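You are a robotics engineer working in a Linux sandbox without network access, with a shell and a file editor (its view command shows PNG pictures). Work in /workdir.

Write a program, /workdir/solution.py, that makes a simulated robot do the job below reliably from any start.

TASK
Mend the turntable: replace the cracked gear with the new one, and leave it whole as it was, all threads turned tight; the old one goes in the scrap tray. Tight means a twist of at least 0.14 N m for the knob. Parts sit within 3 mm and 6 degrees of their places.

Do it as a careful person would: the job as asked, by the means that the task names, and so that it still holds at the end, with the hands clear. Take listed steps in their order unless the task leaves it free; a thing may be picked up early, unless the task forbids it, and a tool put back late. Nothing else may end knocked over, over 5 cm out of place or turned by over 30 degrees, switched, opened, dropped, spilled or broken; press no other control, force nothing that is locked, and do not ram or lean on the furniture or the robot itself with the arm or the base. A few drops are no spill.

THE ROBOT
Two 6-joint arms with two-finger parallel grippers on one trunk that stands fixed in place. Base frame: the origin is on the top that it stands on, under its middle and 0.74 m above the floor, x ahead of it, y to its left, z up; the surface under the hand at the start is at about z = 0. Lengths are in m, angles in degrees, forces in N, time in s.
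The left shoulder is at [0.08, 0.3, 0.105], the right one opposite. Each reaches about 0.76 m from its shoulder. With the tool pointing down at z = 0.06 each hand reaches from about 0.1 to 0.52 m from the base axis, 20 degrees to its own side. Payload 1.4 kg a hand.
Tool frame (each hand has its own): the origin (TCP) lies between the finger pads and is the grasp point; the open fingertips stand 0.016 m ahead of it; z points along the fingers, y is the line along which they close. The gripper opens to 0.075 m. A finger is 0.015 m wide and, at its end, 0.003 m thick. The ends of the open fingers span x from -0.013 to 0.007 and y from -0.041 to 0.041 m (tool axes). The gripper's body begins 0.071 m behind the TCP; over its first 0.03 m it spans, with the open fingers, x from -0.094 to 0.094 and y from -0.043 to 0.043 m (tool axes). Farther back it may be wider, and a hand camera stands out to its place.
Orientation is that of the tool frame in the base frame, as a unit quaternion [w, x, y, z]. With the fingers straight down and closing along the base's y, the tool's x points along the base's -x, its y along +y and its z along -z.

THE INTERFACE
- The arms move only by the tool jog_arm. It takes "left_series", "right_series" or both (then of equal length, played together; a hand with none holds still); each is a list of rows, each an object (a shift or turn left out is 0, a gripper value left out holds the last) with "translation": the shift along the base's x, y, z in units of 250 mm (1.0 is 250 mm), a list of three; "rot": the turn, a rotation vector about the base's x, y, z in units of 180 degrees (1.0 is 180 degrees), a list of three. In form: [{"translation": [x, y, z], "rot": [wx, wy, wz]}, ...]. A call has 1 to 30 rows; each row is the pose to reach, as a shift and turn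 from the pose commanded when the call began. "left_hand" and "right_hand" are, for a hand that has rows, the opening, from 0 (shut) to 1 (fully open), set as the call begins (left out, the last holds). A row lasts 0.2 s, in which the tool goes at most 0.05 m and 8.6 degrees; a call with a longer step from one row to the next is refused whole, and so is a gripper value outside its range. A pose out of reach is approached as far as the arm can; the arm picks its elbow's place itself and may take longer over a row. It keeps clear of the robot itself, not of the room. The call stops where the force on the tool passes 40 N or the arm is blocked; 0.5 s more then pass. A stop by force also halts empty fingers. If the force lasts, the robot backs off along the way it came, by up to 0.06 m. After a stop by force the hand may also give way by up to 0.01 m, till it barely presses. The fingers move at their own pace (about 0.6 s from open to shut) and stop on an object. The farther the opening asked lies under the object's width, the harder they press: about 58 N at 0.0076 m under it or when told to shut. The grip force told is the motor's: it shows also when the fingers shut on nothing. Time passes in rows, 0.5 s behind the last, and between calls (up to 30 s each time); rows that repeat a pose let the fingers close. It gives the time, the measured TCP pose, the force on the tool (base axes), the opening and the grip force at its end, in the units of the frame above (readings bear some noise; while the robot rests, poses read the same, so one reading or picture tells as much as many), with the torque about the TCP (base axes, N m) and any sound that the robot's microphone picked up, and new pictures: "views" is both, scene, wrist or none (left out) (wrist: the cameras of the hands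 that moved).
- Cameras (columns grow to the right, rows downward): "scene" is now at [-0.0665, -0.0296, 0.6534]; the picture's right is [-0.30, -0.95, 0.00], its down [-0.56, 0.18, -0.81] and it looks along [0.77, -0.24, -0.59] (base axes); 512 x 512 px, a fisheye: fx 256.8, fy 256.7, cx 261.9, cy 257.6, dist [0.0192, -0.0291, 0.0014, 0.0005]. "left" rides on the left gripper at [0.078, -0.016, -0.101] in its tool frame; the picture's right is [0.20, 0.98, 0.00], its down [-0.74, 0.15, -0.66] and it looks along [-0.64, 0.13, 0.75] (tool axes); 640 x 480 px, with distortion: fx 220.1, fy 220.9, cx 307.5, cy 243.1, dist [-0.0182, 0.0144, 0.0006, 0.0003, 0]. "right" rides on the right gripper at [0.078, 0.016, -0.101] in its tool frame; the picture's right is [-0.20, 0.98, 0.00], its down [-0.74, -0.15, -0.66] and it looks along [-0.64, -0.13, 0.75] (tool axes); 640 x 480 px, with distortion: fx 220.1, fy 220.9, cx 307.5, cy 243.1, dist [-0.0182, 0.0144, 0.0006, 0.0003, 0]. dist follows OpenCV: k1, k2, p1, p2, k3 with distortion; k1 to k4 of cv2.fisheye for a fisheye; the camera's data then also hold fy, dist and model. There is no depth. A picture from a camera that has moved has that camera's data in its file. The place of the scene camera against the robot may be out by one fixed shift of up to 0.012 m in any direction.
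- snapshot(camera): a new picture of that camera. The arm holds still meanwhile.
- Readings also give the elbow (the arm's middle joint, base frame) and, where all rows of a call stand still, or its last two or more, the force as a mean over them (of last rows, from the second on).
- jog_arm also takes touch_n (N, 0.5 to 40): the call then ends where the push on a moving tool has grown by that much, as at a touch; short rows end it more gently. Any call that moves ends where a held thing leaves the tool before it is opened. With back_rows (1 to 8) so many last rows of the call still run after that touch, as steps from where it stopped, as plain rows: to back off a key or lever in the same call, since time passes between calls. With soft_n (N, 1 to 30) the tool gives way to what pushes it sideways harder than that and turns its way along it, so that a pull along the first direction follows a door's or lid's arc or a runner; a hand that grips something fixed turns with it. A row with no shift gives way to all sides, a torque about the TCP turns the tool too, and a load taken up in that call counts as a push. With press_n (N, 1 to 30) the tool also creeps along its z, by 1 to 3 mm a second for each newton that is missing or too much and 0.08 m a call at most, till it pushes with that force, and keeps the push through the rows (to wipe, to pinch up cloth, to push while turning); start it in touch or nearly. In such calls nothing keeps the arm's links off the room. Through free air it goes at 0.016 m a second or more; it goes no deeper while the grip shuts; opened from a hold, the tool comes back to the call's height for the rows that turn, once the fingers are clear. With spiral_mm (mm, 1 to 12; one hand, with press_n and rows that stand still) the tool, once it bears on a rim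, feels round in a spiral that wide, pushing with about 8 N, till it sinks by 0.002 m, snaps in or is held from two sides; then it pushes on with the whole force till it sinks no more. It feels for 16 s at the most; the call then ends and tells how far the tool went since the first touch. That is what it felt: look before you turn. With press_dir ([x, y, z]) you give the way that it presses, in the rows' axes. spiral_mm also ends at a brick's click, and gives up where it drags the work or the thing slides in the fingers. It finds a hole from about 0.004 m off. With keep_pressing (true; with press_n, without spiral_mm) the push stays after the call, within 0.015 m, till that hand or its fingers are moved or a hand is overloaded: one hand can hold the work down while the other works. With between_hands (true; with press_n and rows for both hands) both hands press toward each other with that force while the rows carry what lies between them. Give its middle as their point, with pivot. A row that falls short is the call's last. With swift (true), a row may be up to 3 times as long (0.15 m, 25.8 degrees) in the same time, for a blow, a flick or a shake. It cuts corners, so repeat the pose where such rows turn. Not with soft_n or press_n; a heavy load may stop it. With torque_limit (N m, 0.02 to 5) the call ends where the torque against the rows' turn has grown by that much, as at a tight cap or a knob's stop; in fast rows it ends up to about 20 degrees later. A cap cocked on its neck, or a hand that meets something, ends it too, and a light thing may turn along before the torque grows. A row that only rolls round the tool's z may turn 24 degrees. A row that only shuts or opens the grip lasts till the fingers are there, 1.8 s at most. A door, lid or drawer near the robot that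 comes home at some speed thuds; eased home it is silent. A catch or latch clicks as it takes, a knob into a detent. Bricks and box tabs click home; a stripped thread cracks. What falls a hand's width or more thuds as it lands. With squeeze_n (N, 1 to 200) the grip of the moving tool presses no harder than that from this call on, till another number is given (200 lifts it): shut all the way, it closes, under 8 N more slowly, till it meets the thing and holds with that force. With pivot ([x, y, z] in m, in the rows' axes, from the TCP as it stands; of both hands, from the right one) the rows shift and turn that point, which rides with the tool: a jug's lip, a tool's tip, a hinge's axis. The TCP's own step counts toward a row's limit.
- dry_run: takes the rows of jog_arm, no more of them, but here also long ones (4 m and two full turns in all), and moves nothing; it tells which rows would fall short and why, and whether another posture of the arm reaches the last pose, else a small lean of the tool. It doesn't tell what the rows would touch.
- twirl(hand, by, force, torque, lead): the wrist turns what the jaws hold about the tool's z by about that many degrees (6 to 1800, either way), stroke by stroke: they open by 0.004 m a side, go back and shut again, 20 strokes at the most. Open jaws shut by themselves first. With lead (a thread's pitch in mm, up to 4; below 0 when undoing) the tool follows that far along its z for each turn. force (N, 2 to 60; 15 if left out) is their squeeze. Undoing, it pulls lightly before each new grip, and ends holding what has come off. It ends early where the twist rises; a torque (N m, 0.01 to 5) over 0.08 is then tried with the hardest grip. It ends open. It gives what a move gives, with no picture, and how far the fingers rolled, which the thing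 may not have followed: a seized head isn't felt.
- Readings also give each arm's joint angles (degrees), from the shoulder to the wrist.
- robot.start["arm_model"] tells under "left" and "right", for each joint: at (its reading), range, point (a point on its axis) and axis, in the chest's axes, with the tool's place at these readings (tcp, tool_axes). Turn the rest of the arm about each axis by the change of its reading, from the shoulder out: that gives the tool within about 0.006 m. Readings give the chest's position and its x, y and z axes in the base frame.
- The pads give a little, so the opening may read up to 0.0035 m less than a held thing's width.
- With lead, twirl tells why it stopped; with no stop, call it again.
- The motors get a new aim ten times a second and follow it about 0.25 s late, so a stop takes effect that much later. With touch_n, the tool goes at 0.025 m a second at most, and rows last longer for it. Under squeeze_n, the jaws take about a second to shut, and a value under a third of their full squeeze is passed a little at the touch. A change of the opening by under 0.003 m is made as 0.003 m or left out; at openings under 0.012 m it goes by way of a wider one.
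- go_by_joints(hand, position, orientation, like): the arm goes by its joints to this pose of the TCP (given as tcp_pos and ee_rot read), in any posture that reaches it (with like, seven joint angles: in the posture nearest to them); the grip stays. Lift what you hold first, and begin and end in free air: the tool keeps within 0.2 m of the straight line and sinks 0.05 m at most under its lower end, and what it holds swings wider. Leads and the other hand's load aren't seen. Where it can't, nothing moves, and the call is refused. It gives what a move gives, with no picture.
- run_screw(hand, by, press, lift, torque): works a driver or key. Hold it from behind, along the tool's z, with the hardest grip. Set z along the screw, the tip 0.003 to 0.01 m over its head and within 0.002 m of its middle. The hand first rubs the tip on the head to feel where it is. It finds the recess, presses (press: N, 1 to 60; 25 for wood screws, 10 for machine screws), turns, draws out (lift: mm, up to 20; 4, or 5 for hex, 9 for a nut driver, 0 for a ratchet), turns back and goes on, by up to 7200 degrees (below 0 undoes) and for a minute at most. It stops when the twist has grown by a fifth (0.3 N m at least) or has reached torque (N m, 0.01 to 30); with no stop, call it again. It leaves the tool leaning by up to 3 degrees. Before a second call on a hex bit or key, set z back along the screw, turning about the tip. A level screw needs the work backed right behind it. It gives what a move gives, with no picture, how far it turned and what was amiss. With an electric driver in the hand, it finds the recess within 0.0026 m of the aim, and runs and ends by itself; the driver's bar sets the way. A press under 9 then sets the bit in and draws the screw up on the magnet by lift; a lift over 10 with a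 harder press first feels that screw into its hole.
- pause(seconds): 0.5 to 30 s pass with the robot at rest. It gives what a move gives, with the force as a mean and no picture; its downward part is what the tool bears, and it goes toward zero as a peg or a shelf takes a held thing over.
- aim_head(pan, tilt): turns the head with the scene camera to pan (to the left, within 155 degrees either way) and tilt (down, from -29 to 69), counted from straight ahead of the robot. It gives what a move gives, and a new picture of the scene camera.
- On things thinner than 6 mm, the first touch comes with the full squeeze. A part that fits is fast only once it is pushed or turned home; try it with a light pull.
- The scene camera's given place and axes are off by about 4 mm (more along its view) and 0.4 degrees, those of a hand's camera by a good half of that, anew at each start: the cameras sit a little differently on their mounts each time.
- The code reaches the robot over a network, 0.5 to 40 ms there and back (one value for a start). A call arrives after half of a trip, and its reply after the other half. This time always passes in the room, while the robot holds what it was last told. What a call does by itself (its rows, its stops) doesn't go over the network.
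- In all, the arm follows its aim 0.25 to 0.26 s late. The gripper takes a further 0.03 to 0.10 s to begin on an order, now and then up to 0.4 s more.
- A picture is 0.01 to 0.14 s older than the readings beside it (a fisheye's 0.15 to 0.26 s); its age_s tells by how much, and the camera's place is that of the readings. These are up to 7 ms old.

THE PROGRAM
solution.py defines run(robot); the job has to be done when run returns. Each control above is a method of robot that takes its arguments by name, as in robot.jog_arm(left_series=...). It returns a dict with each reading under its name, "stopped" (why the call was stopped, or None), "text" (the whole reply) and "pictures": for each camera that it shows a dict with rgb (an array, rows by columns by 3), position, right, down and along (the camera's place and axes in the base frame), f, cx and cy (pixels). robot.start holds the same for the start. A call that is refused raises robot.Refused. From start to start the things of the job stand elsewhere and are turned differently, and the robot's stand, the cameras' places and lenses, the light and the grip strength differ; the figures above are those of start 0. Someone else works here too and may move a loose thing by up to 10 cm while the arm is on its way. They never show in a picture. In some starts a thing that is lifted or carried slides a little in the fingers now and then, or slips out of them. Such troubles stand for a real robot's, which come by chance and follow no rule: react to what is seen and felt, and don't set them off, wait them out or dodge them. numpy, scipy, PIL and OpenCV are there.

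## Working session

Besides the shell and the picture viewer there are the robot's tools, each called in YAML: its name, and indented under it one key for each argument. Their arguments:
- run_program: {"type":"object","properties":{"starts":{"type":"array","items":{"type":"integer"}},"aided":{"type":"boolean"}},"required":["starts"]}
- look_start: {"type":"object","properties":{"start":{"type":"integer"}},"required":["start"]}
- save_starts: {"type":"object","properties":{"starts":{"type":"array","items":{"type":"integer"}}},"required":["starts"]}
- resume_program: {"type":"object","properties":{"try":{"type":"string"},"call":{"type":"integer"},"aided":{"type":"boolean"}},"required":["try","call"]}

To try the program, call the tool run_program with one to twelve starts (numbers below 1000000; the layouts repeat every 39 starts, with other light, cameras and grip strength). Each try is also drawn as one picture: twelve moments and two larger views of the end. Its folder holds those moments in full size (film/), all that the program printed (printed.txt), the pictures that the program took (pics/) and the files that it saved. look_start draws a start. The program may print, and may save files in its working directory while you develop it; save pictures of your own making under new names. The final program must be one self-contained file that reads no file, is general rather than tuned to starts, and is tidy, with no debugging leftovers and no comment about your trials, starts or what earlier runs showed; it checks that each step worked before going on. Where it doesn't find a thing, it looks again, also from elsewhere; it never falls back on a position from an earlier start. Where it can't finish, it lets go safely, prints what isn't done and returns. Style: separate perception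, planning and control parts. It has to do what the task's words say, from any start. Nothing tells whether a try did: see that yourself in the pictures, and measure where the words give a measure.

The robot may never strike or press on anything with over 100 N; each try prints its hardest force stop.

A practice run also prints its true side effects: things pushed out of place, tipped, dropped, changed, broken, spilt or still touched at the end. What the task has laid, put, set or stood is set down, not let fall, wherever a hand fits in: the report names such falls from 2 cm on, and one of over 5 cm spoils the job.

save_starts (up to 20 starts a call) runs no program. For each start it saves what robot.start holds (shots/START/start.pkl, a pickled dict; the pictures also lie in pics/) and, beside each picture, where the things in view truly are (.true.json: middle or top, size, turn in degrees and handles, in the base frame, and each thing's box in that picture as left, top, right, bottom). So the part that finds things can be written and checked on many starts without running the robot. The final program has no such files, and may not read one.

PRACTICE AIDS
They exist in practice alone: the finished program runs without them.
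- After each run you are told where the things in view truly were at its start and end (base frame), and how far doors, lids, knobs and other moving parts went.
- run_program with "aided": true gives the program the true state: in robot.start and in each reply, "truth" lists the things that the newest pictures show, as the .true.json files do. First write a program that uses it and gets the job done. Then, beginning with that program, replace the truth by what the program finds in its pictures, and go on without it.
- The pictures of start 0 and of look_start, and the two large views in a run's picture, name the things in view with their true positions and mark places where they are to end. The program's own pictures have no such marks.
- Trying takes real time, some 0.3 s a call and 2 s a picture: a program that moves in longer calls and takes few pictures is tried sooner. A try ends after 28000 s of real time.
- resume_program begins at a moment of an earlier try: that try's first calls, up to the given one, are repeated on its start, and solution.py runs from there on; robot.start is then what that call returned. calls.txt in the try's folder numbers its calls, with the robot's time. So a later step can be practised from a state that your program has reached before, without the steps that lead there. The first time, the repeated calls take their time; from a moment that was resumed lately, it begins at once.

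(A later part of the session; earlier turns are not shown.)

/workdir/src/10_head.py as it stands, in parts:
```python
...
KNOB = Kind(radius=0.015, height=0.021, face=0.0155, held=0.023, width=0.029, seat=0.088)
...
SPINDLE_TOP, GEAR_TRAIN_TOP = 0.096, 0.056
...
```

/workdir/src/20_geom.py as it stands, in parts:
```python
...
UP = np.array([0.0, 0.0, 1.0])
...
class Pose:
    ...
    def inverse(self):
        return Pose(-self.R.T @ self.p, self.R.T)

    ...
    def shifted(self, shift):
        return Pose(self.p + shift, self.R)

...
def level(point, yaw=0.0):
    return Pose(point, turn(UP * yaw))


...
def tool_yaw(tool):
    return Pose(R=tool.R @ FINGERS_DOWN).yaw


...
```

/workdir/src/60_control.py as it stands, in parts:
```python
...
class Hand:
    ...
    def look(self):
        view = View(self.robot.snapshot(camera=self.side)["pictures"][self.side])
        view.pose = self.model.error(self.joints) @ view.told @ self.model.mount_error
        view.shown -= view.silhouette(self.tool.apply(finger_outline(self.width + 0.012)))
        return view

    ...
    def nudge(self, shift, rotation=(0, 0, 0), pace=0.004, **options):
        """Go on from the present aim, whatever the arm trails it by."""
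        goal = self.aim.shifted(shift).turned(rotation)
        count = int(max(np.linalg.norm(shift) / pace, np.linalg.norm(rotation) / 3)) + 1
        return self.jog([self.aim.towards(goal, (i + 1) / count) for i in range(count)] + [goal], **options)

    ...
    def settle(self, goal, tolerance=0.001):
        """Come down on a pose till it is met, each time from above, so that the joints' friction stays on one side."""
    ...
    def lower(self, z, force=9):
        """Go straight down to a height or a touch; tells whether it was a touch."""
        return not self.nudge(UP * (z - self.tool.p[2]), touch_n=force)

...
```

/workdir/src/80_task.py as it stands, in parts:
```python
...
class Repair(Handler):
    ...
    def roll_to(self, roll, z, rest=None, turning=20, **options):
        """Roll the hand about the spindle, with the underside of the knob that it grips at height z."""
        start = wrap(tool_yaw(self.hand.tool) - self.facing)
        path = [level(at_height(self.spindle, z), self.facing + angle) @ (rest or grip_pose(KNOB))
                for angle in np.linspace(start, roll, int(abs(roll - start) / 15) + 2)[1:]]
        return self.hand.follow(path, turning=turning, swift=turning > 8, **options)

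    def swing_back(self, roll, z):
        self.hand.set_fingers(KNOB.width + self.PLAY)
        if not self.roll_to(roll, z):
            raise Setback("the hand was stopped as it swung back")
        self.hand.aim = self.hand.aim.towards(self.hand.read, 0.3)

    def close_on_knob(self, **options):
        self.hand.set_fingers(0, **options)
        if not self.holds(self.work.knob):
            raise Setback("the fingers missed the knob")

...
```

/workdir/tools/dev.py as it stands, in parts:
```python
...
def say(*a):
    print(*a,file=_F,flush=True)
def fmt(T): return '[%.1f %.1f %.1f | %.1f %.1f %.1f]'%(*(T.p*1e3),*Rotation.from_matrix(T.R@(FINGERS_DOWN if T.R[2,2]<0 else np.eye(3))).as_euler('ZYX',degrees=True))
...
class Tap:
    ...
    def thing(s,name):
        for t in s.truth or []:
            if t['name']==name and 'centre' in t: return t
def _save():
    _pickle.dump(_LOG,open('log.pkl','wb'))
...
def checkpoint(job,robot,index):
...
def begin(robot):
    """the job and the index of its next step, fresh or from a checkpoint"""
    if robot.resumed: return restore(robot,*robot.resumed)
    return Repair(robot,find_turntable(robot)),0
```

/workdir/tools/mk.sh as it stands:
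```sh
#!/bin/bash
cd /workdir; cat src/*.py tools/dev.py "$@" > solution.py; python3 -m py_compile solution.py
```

```bash
cd /workdir; grep -v 'series=6 \[' runs/017_start0/dev.txt | cut -c1-170
```

```text
[282.5 -101.0 109.9 | 131.9 0.0 -0.4] [-0.7 -0.2 21.9 | 0.7 -0.0 -0.4] [282.3 -100.2 88.0 | 0.0 0.0 0.0] 13
>> TRIAL (0, 0)
  #227 277.3s series=4 touch_n=8 [278.2 -97.5 116.4 | 137.3 -1.9 -0.0] F [-3.4, -2.6, 0.3] Mz -0.04 w 27.9 58.1 stopped in row 3: TOUCH; aim on line
> low knob ([0.275, -0.101, 0.106], 50.0, 0) [282.1 -102.9 118.1 | 132.2 0.4 -0.8] part [282.1 -102.1 96.1 | 131.5 0.4 -0.4]
  #229 280.1s series=11 swift=True [273.6 -97.8 117.6 | -41.5 1.7 -0.6] F [2.0, 0.3, -0.5] Mz 0.03 w 28.1 58.2
> turned knob ([0.277, -0.1, 0.104], -129.0, 0) [281.9 -99.4 115.7 | -46.5 -0.8 -0.5] part [282.3 -100.4 93.7 | -47.3 -0.8 -0.1]
  #231 281.1s series=2 [273.2 -97.9 118.2 | -42.1 1.7 -1.0] F [-7.2, -6.0, -16.7] Mz 0.07 w 28.1 57.8
  #232 282.0s series=2 [274.0 -98.3 117.4 | -42.3 1.6 -1.0] F [-0.2, -1.3, -1.8] Mz 0.03 w 28.1 57.9
> comes up False
  #233 284.8s series=11 swift=True [278.9 -95.0 115.4 | 145.5 -2.5 -0.1] F [2.6, 4.4, 2.2] Mz -0.01 w 28.1 58.3
> back knob ([0.277, -0.1, 0.104], 58.0, 1) [283.2 -100.8 117.0 | 140.4 -0.2 -0.4] part [282.9 -99.9 95.1 | 139.7 -0.2 -0.0]
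  #235 285.8s series=2 [279.4 -94.6 118.7 | 146.2 -2.6 -0.2] F [0.0, -0.4, -3.7] Mz -0.03 w 28.1 58.3
> comes up True
  #236 286.9s series=3 [279.5 -93.5 126.0 | 146.3 -2.6 -0.3] F [-1.6, -0.5, -2.9] Mz -0.04 w 28.1 57.9
  #237 287.9s series=2 swift=True [278.2 -93.4 124.9 | 137.5 -2.6 0.4] F [-2.4, -2.8, -1.5] Mz 0.08 w 28.1 58.3
>> TRIAL (2, 0)
  #239 291.1s series=5 touch_n=8 [279.9 -96.4 115.0 | 136.4 -2.3 0.4] F [-4.6, -5.0, -1.9] Mz 0.0 w 28.1 57.6 stopped in row 5: TOUCH; aim on line
> low knob ([0.277, -0.1, 0.104], 49.0, 0) [283.7 -101.8 116.6 | 131.4 -0.0 -0.3] part [283.5 -101.0 94.7 | 130.6 -0.1 0.1]
  #241 293.6s series=10 swift=True [274.2 -98.6 117.3 | -42.1 2.2 -0.1] F [4.7, 2.3, 3.6] Mz 0.07 w 28.1 57.6
> turned knob ([0.277, -0.1, 0.104], -129.0, 0) [282.5 -100.2 115.3 | -47.1 -0.3 -0.0] part [282.9 -101.0 93.4 | -47.9 -0.3 0.4]
  #243 294.6s series=2 [274.1 -98.4 118.1 | -42.5 2.2 -0.3] F [-7.9, -5.1, -14.2] Mz 0.07 w 28.1 57.5
  #244 295.6s series=2 [274.0 -98.4 117.3 | -42.6 2.2 -0.1] F [3.9, 4.0, 4.7] Mz 0.1 w 28.1 58.5
> comes up False
  #245 298.4s series=11 swift=True [279.5 -95.8 115.5 | 145.3 -2.4 0.1] F [2.2, 3.6, 2.0] Mz -0.08 w 28.1 58.3
> back knob ([0.277, -0.1, 0.104], 58.0, 0) [283.8 -101.6 117.2 | 140.2 0.0 -0.3] part [283.4 -100.8 95.2 | 139.5 -0.0 0.1]
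  #247 299.3s series=2 [280.0 -94.9 119.3 | 146.2 -2.4 0.1] F [-1.5, -1.4, -2.9] Mz -0.03 w 28.1 57.9
> comes up True
  #248 300.5s series=3 [279.8 -95.5 124.3 | 146.2 -2.4 0.1] F [-0.4, -0.9, -3.6] Mz -0.07 w 28.1 57.5
  #249 301.4s series=2 swift=True [279.2 -94.7 126.6 | 137.5 -2.4 0.2] F [-1.3, -1.6, -1.3] Mz 0.01 w 28.1 57.7
>> TRIAL (0, -3)
  #254 309.6s series=4 touch_n=8 [277.5 -99.4 117.1 | 136.8 -2.2 0.3] F [-3.1, -3.1, -2.2] Mz 0.04 w 28.1 57.8 stopped in row 3: TOUCH; aim on line
> low knob ([0.275, -0.103, 0.106], 50.0, 0) [281.4 -104.8 118.7 | 131.8 0.0 -0.5] part [281.2 -103.9 96.8 | 131.0 0.0 -0.1]
  #256 312.4s series=11 swift=True [274.7 -99.2 118.3 | -41.2 3.1 -0.6] F [1.0, 2.6, -4.3] Mz 0.03 w 28.1 58.0
> turned knob ([0.277, -0.1, 0.104], -128.0, 0) [282.9 -100.9 116.2 | -46.3 0.6 -0.6] part [282.9 -101.6 94.2 | -47.0 0.6 -0.2]
  #258 313.4s series=2 [274.3 -99.7 118.9 | -41.9 3.1 -0.8] F [-9.8, -1.6, -20.6] Mz 0.05 w 28.1 58.2
  #259 314.3s series=2 [274.6 -99.0 118.4 | -42.0 3.1 -0.7] F [1.1, 2.7, -4.0] Mz 0.08 w 28.1 58.3
> comes up False
  #260 317.1s series=11 swift=True [279.9 -96.6 116.8 | 145.5 -2.5 -0.4] F [2.9, 5.1, 1.1] Mz -0.06 w 27.9 57.5
> back knob ([0.277, -0.1, 0.105], 58.0, 0) [284.2 -102.4 118.4 | 140.4 -0.2 -0.8] part [283.9 -101.4 96.5 | 139.7 -0.2 -0.4]
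  #262 318.1s series=2 [279.9 -96.8 120.6 | 146.0 -2.5 -0.2] F [0.1, 0.4, -3.4] Mz -0.04 w 27.9 57.7
> comes up True
  #263 319.2s series=3 [280.0 -96.1 127.0 | 146.0 -2.5 -0.3] F [0.2, -0.6, -3.3] Mz -0.02 w 27.9 58.6
  #264 320.1s series=2 swift=True [280.7 -93.8 125.9 | 137.6 -2.5 0.2] F [-2.6, -3.9, -2.0] Mz 0.04 w 27.9 58.3
>> TRIAL (-4, 0)
  #267 324.9s series=4 touch_n=8 [274.8 -97.4 117.4 | 136.9 -1.6 0.1] F [-3.9, -3.5, -1.8] Mz 0.03 w 27.9 57.8 stopped in row 3: TOUCH; aim on line
> low knob ([0.272, -0.101, 0.106], 50.0, 1) [278.7 -102.7 119.1 | 131.9 0.7 -0.7] part [278.8 -102.0 97.1 | 131.1 0.7 -0.3]
  #269 327.5s series=10 swift=True [273.2 -98.9 118.2 | -41.8 1.4 0.3] F [4.3, 3.4, 2.8] Mz 0.08 w 28.1 57.9
> turned knob ([0.277, -0.1, 0.104], -129.0, 0) [281.6 -100.5 116.4 | -46.9 -1.0 0.5] part [282.3 -101.3 94.4 | -47.6 -1.0 0.9]
  #271 328.4s series=2 [273.0 -98.9 118.7 | -42.5 1.4 0.1] F [-5.3, -3.7, -14.7] Mz 0.08 w 28.1 58.3
  #272 329.4s series=2 [273.1 -98.7 118.1 | -42.5 1.4 0.2] F [4.9, 4.6, 2.2] Mz 0.08 w 28.1 58.2
> comes up False
  #273 332.2s series=11 swift=True [277.5 -95.5 116.3 | 146.2 -2.0 -0.3] F [4.0, 4.0, 1.6] Mz -0.04 w 28.1 58.7
> back knob ([0.277, -0.1, 0.104], 59.0, 1) [281.8 -101.3 118.0 | 141.1 0.3 -0.8] part [281.7 -100.5 96.1 | 140.4 0.3 -0.4]
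  #275 333.1s series=2 [276.0 -96.9 120.0 | 146.8 -2.2 0.2] F [-0.4, -0.9, -3.2] Mz -0.09 w 28.1 58.0
> comes up True
  #276 334.3s series=3 [275.4 -96.5 125.8 | 146.9 -2.2 0.2] F [0.1, -0.6, -2.8] Mz 0.0 w 28.1 58.4
  #277 335.2s series=2 swift=True [278.6 -95.3 125.9 | 137.8 -2.3 0.4] F [-2.2, -2.1, -1.5] Mz 0.07 w 28.1 58.0
>> TRIAL (0, 2)
  #280 339.9s series=5 touch_n=8 [277.6 -94.5 117.8 | 136.7 -2.1 0.7] F [-3.1, -4.3, -1.7] Mz 0.02 w 28.1 58.1 stopped in row 3: TOUCH; aim on line
> low knob ([0.275, -0.098, 0.106], 50.0, 1) [281.5 -99.8 119.4 | 131.6 0.2 -0.1] part [281.3 -99.1 97.5 | 130.9 0.2 0.3]
  #282 342.5s series=10 swift=True [273.4 -97.5 119.2 | -41.1 1.7 -1.4] F [2.3, 0.9, 0.4] Mz 0.04 w 27.9 57.3
> turned knob ([0.277, -0.1, 0.104], -128.0, 0) [281.7 -99.0 117.2 | -46.1 -0.9 -1.3] part [281.9 -100.3 95.2 | -46.9 -0.9 -0.9]
  #284 343.5s series=2 [273.2 -97.4 119.8 | -41.8 1.7 -1.6] F [-7.8, -6.5, -18.4] Mz 0.05 w 28.1 57.4
  #285 344.4s series=2 [273.7 -97.2 119.1 | -42.0 1.6 -1.6] F [3.5, 1.5, 1.5] Mz 0.07 w 28.1 58.6
> comes up False
  #286 347.2s series=11 swift=True [278.3 -94.3 118.2 | 145.7 -2.3 0.2] F [4.6, 2.5, 1.2] Mz -0.01 w 28.1 58.2
> back knob ([0.277, -0.1, 0.106], 59.0, 2) [282.6 -100.0 119.9 | 140.6 0.0 -0.2] part [282.3 -99.3 97.9 | 139.9 0.0 0.2]
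  #288 348.2s series=2 [279.4 -92.2 121.5 | 146.5 -2.1 -0.3] F [0.6, -0.5, -2.8] Mz -0.04 w 28.1 58.3
> comes up True
  #289 349.3s series=3 [280.3 -91.8 127.9 | 146.5 -2.2 -0.5] F [-0.2, -0.4, -2.5] Mz -0.06 w 28.1 58.2
  #290 350.2s series=2 swift=True [281.0 -93.9 127.3 | 137.5 -2.3 -0.1] F [-4.2, -4.2, -3.1] Mz 0.03 w 28.1 58.0
>> TRIAL (0, 0)
  #292 353.1s series=4 touch_n=8 [280.3 -95.0 118.6 | 136.9 -1.9 -0.0] F [-1.0, -1.3, -2.9] Mz -0.05 w 28.1 57.5 stopped in row 3: TOUCH; aim on line
> low knob ([0.279, -0.098, 0.106], 50.0, 1) [284.1 -100.4 120.3 | 131.9 0.4 -0.8] part [284.2 -99.5 98.3 | 131.1 0.4 -0.4]
  #294 355.9s series=11 swift=True [273.8 -98.3 119.2 | -42.5 1.4 0.1] F [4.4, 2.5, 1.0] Mz 0.08 w 28.1 58.4
> turned knob ([0.277, -0.1, 0.104], -129.0, 0) [282.2 -99.9 117.3 | -47.5 -1.0 0.2] part [282.8 -100.9 95.4 | -48.2 -1.0 0.7]
  #296 356.9s series=2 [273.2 -98.1 119.9 | -42.8 1.4 -0.2] F [-6.4, -4.9, -15.8] Mz 0.06 w 28.1 57.9
  #297 357.9s series=2 [274.0 -98.2 119.1 | -42.9 1.4 -0.1] F [4.5, 2.0, 2.2] Mz 0.03 w 28.1 58.2
> comes up False
  #298 360.6s series=11 swift=True [278.8 -95.1 117.9 | 145.2 -2.7 0.2] F [3.3, 4.3, 1.5] Mz -0.06 w 28.1 58.4
> back knob ([0.277, -0.1, 0.105], 59.0, 1) [283.1 -100.9 119.5 | 140.1 -0.3 -0.2] part [282.7 -100.1 97.6 | 139.4 -0.3 0.3]
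  #300 361.6s series=2 [278.9 -95.2 121.1 | 145.9 -2.7 0.3] F [0.3, 0.2, -3.4] Mz -0.05 w 28.1 58.1
> comes up True
  #301 362.7s series=3 [279.1 -94.6 127.7 | 146.0 -2.7 0.2] F [-1.0, -0.7, -3.7] Mz -0.06 w 28.1 58.0
  #302 363.7s series=2 swift=True [275.6 -96.9 125.2 | 137.2 -2.7 0.9] F [-3.6, -4.3, -3.2] Mz 0.05 w 28.1 57.9
```

```bash
cd /workdir; cat > tools/x7.py <<'E'
def main(robot):
    job,first=begin(robot); h=job.hand; w=job.work
    def tr(n,tag=''):
        h.look(); k=robot.thing(n); p=robot.thing('marker platter'); say('>',tag,n,k and (k['centre'],k['yaw'],k['tilt']),p and (p['centre'],p['yaw']),fmt(h.tool)); return k
    st=job.stance
    above=st.shifted(UP*(SPINDLE_TOP+0.003-KNOB.seat))
    rest=job.grip.inverse(); rest=level((0,0,0),-tool_yaw(rest))@rest
    h.settle(above,0.0008); h.lower(st.p[2],8)
    z=0.094
    job.roll_to(-90,z,rest); job.load=None
    for i in range(1,10):
        job.swing_back(90,z-0.0005*i); job.close_on_knob(); job.roll_to(-90,z-0.0005*(i+1),torque_limit=0.3)
    tr('knob','fast'); checkpoint(job,robot,7)
    for i in range(10,16):
        job.swing_back(90,max(z-0.0005*i,0.088)); job.close_on_knob()
        ok=job.roll_to(-90,max(z-0.0005*(i+1),0.088),turning=8,torque_limit=0.2); tr('knob','slow %d'%i)
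        if not ok: break
    for i in range(25):
        h.nudge(np.zeros(3),-UP*2.9)
        if i%3==0: tr('knob')
def run(robot):
    try: main(Tap(robot))
    finally: _save()
E
tools/mk.sh tools/x7.py
```

```text
(no output)
```

resume_program:
  try: "016_start0"
  call: 223
  aided: true

```text
start 0: the program ran to its end; ended at 393 s after 90 calls; force stops 0; side effects: turn knob is still touched; picture: runs/018_start0/film.png
truly, at the start (base frame, m): new gear middle [0.26, -0.348, 0.01], turned -39.0 degrees; marker platter middle [0.277, -0.1, 0.077], turned -90.0 degrees; knob middle [0.277, -0.1, 0.098], turned -90.0 degrees; scrap tray top [0.406, -0.295, 0.004], turned -112.0 degrees; scrap tray middle [0.406, -0.295, 0.014], turned -112.0 degrees; rubber pad middle [0.367, -0.535, 0.012], turned -75.0 degrees; leaflet middle [0.517, 0.008, 0.133], turned -95.0 degrees; toothed rack middle [0.282, -0.576, 0.017], turned -85.0 degrees; pinion middle [0.217, -0.54, 0.009], turned 0.0 degrees; gripper finger middle [0.377, -0.615, 0.043], turned -100.0 degrees; servo middle [0.215, -0.62, 0.025], turned -78.0 degrees
truly, at the end (base frame, m): marker platter middle [0.277, -0.1, 0.077], turned -90.0 degrees; knob middle [0.277, -0.1, 0.098], turned 40.0 degrees; cracked gear middle [0.408, -0.293, 0.014], turned -131.0 degrees; scrap tray top [0.406, -0.295, 0.004], turned -112.0 degrees; leaflet middle [0.517, 0.008, 0.133], turned -95.0 degrees; scrap tray middle [0.406, -0.295, 0.014], turned -112.0 degrees
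```

```bash
cd /workdir; grep -E 'torque_limit' runs/018_start0/dev.txt | head -9 | cut -c1-150;  awk '/CHECKPOINT/{f=1} f' runs/018_start0/dev.txt | cut -c1-260
```

```text
  #231 285.5s series=10 swift=True torque_limit=0.3 [274.5 -98.6 117.0 | -40.9 1.0 0.0] F [4.0, -0.9, 1.6] Mz 0.05 w 28.1 58.1
  #235 292.5s series=10 swift=True torque_limit=0.3 [273.8 -97.8 117.0 | -40.4 1.7 -0.3] F [2.2, 0.2, 0.6] Mz 0.07 w 28.1 58.1
  #239 299.5s series=10 swift=True torque_limit=0.3 [274.2 -98.3 116.2 | -40.0 1.5 -0.3] F [2.8, 0.5, 0.7] Mz 0.08 w 28.1 58.5
  #243 306.5s series=10 swift=True torque_limit=0.3 [273.7 -98.2 115.5 | -40.2 1.6 -0.3] F [3.4, -0.6, 0.4] Mz 0.08 w 27.9 58.5
  #247 313.4s series=10 swift=True torque_limit=0.3 [274.2 -98.4 115.1 | -39.6 1.4 -0.6] F [1.6, -1.8, -1.0] Mz 0.07 w 27.9 58.0
  #251 320.4s series=10 swift=True torque_limit=0.3 [273.9 -97.8 114.5 | -39.4 1.8 -0.7] F [2.4, -0.9, -0.3] Mz 0.03 w 27.9 58.0
  #255 327.6s series=10 swift=True torque_limit=0.3 [274.1 -98.1 113.6 | -39.4 1.8 -0.7] F [2.3, -1.5, -0.4] Mz 0.07 w 28.1 58.2
  #259 334.6s series=10 swift=True torque_limit=0.3 [274.2 -98.1 113.5 | -39.6 1.6 -0.8] F [2.3, -0.2, 0.5] Mz 0.04 w 28.1 58.3
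  #263 341.8s series=11 swift=True torque_limit=0.3 [274.2 -98.1 112.9 | -39.7 1.9 -0.7] F [-0.5, -2.6, 0.1] Mz 0.03 w 27.9 58.5
>> CHECKPOINT 264 7
  #265 342.8s series=1 hand=0.6 [274.0 -97.6 113.2 | -41.6 1.8 -0.8] F [5.4, 2.6, 1.1] Mz 0.04 w 44.9 0.0
  #266 345.4s series=10 swift=True [279.1 -94.4 110.6 | 136.8 -2.3 0.9] F [3.9, 4.5, 1.7] Mz -0.04 w 44.9 0.2
  #267 346.3s series=1 hand=0.0 [278.6 -94.6 110.6 | 137.5 -2.3 0.9] F [4.3, 1.7, 1.6] Mz -0.02 w 27.9 58.0
  #268 351.7s series=24 swift=False torque_limit=0.2 [273.7 -97.8 112.8 | -40.4 2.2 -0.6] F [3.6, 1.0, 1.8] Mz 0.08 w 27.9 57.8
> slow 10 knob ([0.277, -0.1, 0.099], -95.0, 0) ([0.277, -0.1, 0.077], -90.0) [282.0 -99.3 110.8 | -45.4 -0.3 -0.6]
  #270 352.7s series=1 hand=0.6 [274.4 -97.2 112.6 | -41.7 2.1 -0.8] F [-1.9, -1.0, -1.4] Mz 0.05 w 44.9 0.0
  #271 355.2s series=10 swift=True [278.8 -94.6 109.9 | 136.9 -2.1 0.9] F [4.5, 4.0, 2.5] Mz -0.04 w 44.9 0.0
  #272 356.2s series=1 hand=0.0 [278.4 -94.7 109.8 | 137.6 -2.2 0.9] F [4.6, 4.0, 3.0] Mz -0.02 w 28.1 58.1
  #273 361.9s series=24 swift=False torque_limit=0.2 [273.5 -97.6 112.4 | -39.9 2.0 -0.9] F [1.5, -1.5, 0.3] Mz 0.09 w 28.1 57.7
> slow 11 knob ([0.277, -0.1, 0.098], 89.0, 1) ([0.277, -0.1, 0.077], -90.0) [281.7 -99.1 110.4 | -44.9 -0.5 -0.8]
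  #275 362.9s series=1 hand=0.6 [274.0 -97.3 112.8 | -41.6 1.9 -0.8] F [5.1, 2.6, 1.9] Mz 0.05 w 45.1 0.0
  #276 365.5s series=10 swift=True [277.8 -94.7 109.4 | 137.0 -2.4 0.8] F [4.6, 3.7, 1.5] Mz -0.06 w 45.1 0.0
  #277 366.4s series=1 hand=0.0 [278.0 -94.5 109.2 | 137.6 -2.5 0.8] F [3.0, 3.1, 2.5] Mz -0.06 w 28.1 57.8
  #278 368.7s series=24 swift=False torque_limit=0.2 [279.4 -97.3 109.9 | 91.0 -1.2 2.1] F [3.9, 4.3, 4.6] Mz -0.26 w 27.9 57.5 stopped in row 7: the torque grew by the amount asked; the commanded pose is now the measured one
> slow 12 knob ([0.277, -0.1, 0.098], 44.0, 0) ([0.277, -0.1, 0.077], -90.0) [282.0 -100.1 110.7 | 85.9 0.0 -0.0]
  #280 369.7s series=2 [280.3 -98.1 109.6 | 90.3 -1.1 2.2] F [-5.3, -4.9, 0.1] Mz 0.08 w 28.1 57.9
>  knob ([0.277, -0.1, 0.098], 44.0, 0) ([0.277, -0.1, 0.077], -90.0) [282.9 -100.9 110.4 | 85.3 0.1 0.0]
  #282 370.7s series=2 [280.5 -98.6 109.7 | 89.0 -1.4 2.2] F [3.3, 5.3, 4.1] Mz 0.31 w 28.1 57.8
  #283 371.6s series=2 [280.8 -98.6 109.7 | 86.8 -1.2 2.5] F [-6.1, -5.2, -0.8] Mz 0.5 w 27.9 58.1
  #284 372.6s series=2 [280.8 -98.6 109.8 | 86.4 -1.1 2.4] F [-0.8, -1.4, 0.0] Mz 0.81 w 27.9 58.0
>  knob ([0.277, -0.1, 0.098], 41.0, 0) ([0.277, -0.1, 0.077], -90.0) [283.4 -101.3 110.5 | 81.4 -0.1 0.2]
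  #286 373.5s series=2 [280.9 -98.8 109.8 | 85.5 -1.0 2.6] F [-2.3, 0.8, -0.6] Mz 1.28 w 27.9 57.8
  #287 374.5s series=2 [281.0 -98.5 109.8 | 82.1 -1.3 2.5] F [-5.0, -2.8, -0.1] Mz 1.2 w 27.9 57.8
  #288 375.4s series=2 [281.5 -98.1 110.0 | 78.7 -1.2 2.7] F [0.1, 2.3, 1.6] Mz 1.08 w 27.9 58.4
>  knob ([0.277, -0.1, 0.098], 40.0, 0) ([0.277, -0.1, 0.077], -90.0) [284.1 -100.4 110.5 | 73.7 -0.4 0.5]
  #290 376.4s series=2 [281.2 -99.0 109.8 | 75.5 -1.1 2.8] F [-6.1, -3.8, 0.5] Mz 1.02 w 27.9 58.6
  #291 377.3s series=2 [281.3 -98.8 109.8 | 72.7 -1.3 2.7] F [3.8, 5.3, 5.9] Mz 1.05 w 28.1 57.4
  #292 378.3s series=2 [281.5 -98.5 109.7 | 70.6 -1.4 2.8] F [-4.7, -1.5, 0.0] Mz 1.14 w 28.1 57.8
>  knob ([0.277, -0.1, 0.098], 40.0, 0) ([0.277, -0.1, 0.077], -90.0) [284.2 -100.3 109.9 | 65.6 -0.9 0.5]
  #294 379.3s series=2 [281.7 -98.5 109.8 | 68.2 -1.5 2.7] F [-0.6, 3.3, 5.1] Mz 1.29 w 28.1 57.6
  #295 380.2s series=2 [281.8 -97.7 109.9 | 65.0 -1.7 2.6] F [-5.0, -3.4, 0.0] Mz 1.19 w 27.9 57.9
  #296 381.1s series=2 [281.9 -98.8 110.1 | 61.5 -1.5 2.7] F [-2.1, -0.4, 0.8] Mz 1.1 w 27.9 58.5
>  knob ([0.277, -0.1, 0.098], 40.0, 0) ([0.277, -0.1, 0.077], -90.0) [284.8 -100.2 110.1 | 56.4 -1.3 0.4]
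  #298 382.2s series=2 [281.2 -99.2 110.2 | 58.4 -1.4 2.7] F [2.2, 3.2, 4.0] Mz 1.05 w 27.9 57.7
  #299 383.2s series=2 [281.3 -99.3 110.1 | 55.6 -1.4 2.6] F [3.1, 2.9, 6.0] Mz 1.04 w 28.1 57.9
  #300 384.2s series=2 [281.7 -99.1 110.3 | 53.2 -1.5 2.7] F [0.1, 0.2, -0.2] Mz 1.12 w 28.1 57.8
>  knob ([0.277, -0.1, 0.098], 40.0, 0) ([0.277, -0.1, 0.077], -90.0) [284.9 -100.2 110.1 | 48.1 -1.6 0.4]
  #302 385.2s series=2 [282.0 -98.9 110.2 | 50.8 -1.5 2.7] F [2.2, 3.2, 2.5] Mz 1.24 w 28.1 57.6
  #303 386.1s series=2 [281.5 -99.4 110.2 | 48.0 -1.2 2.7] F [-0.1, 1.1, 0.1] Mz 1.25 w 27.9 57.7
  #304 387.1s series=2 [280.7 -100.3 110.3 | 44.2 -1.2 2.9] F [4.1, 4.5, 4.9] Mz 1.13 w 27.9 58.4
>  knob ([0.277, -0.1, 0.098], 40.0, 0) ([0.277, -0.1, 0.077], -90.0) [284.3 -101.0 109.9 | 39.1 -1.6 0.6]
  #306 388.1s series=2 [281.0 -99.9 110.4 | 40.7 -1.1 2.4] F [5.4, 2.6, 4.0] Mz 0.98 w 27.9 58.1
  #307 389.0s series=2 [281.1 -99.6 110.3 | 37.8 -1.4 2.1] F [4.1, 2.8, 4.9] Mz 0.97 w 28.1 58.2
  #308 389.9s series=2 [281.5 -99.8 110.1 | 35.6 -1.6 2.3] F [-3.2, -1.5, 1.6] Mz 1.16 w 28.1 57.5
>  knob ([0.277, -0.1, 0.098], 40.0, 0) ([0.277, -0.1, 0.077], -90.0) [285.5 -100.2 109.5 | 30.5 -2.4 0.2]
  #310 390.9s series=2 [282.3 -99.7 110.1 | 33.3 -1.6 2.4] F [1.0, 3.0, 3.2] Mz 1.26 w 28.1 58.4
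  #311 391.9s series=2 [281.5 -100.0 110.6 | 30.3 -1.6 2.5] F [4.3, 3.3, 4.4] Mz 1.19 w 27.9 58.4
  #312 392.8s series=2 [280.7 -100.2 110.4 | 27.3 -1.6 2.1] F [3.8, 2.7, 3.8] Mz 1.15 w 27.9 58.2
>  knob ([0.277, -0.1, 0.098], 40.0, 0) ([0.277, -0.1, 0.077], -90.0) [285.1 -100.5 109.6 | 22.2 -2.7 0.2]
```

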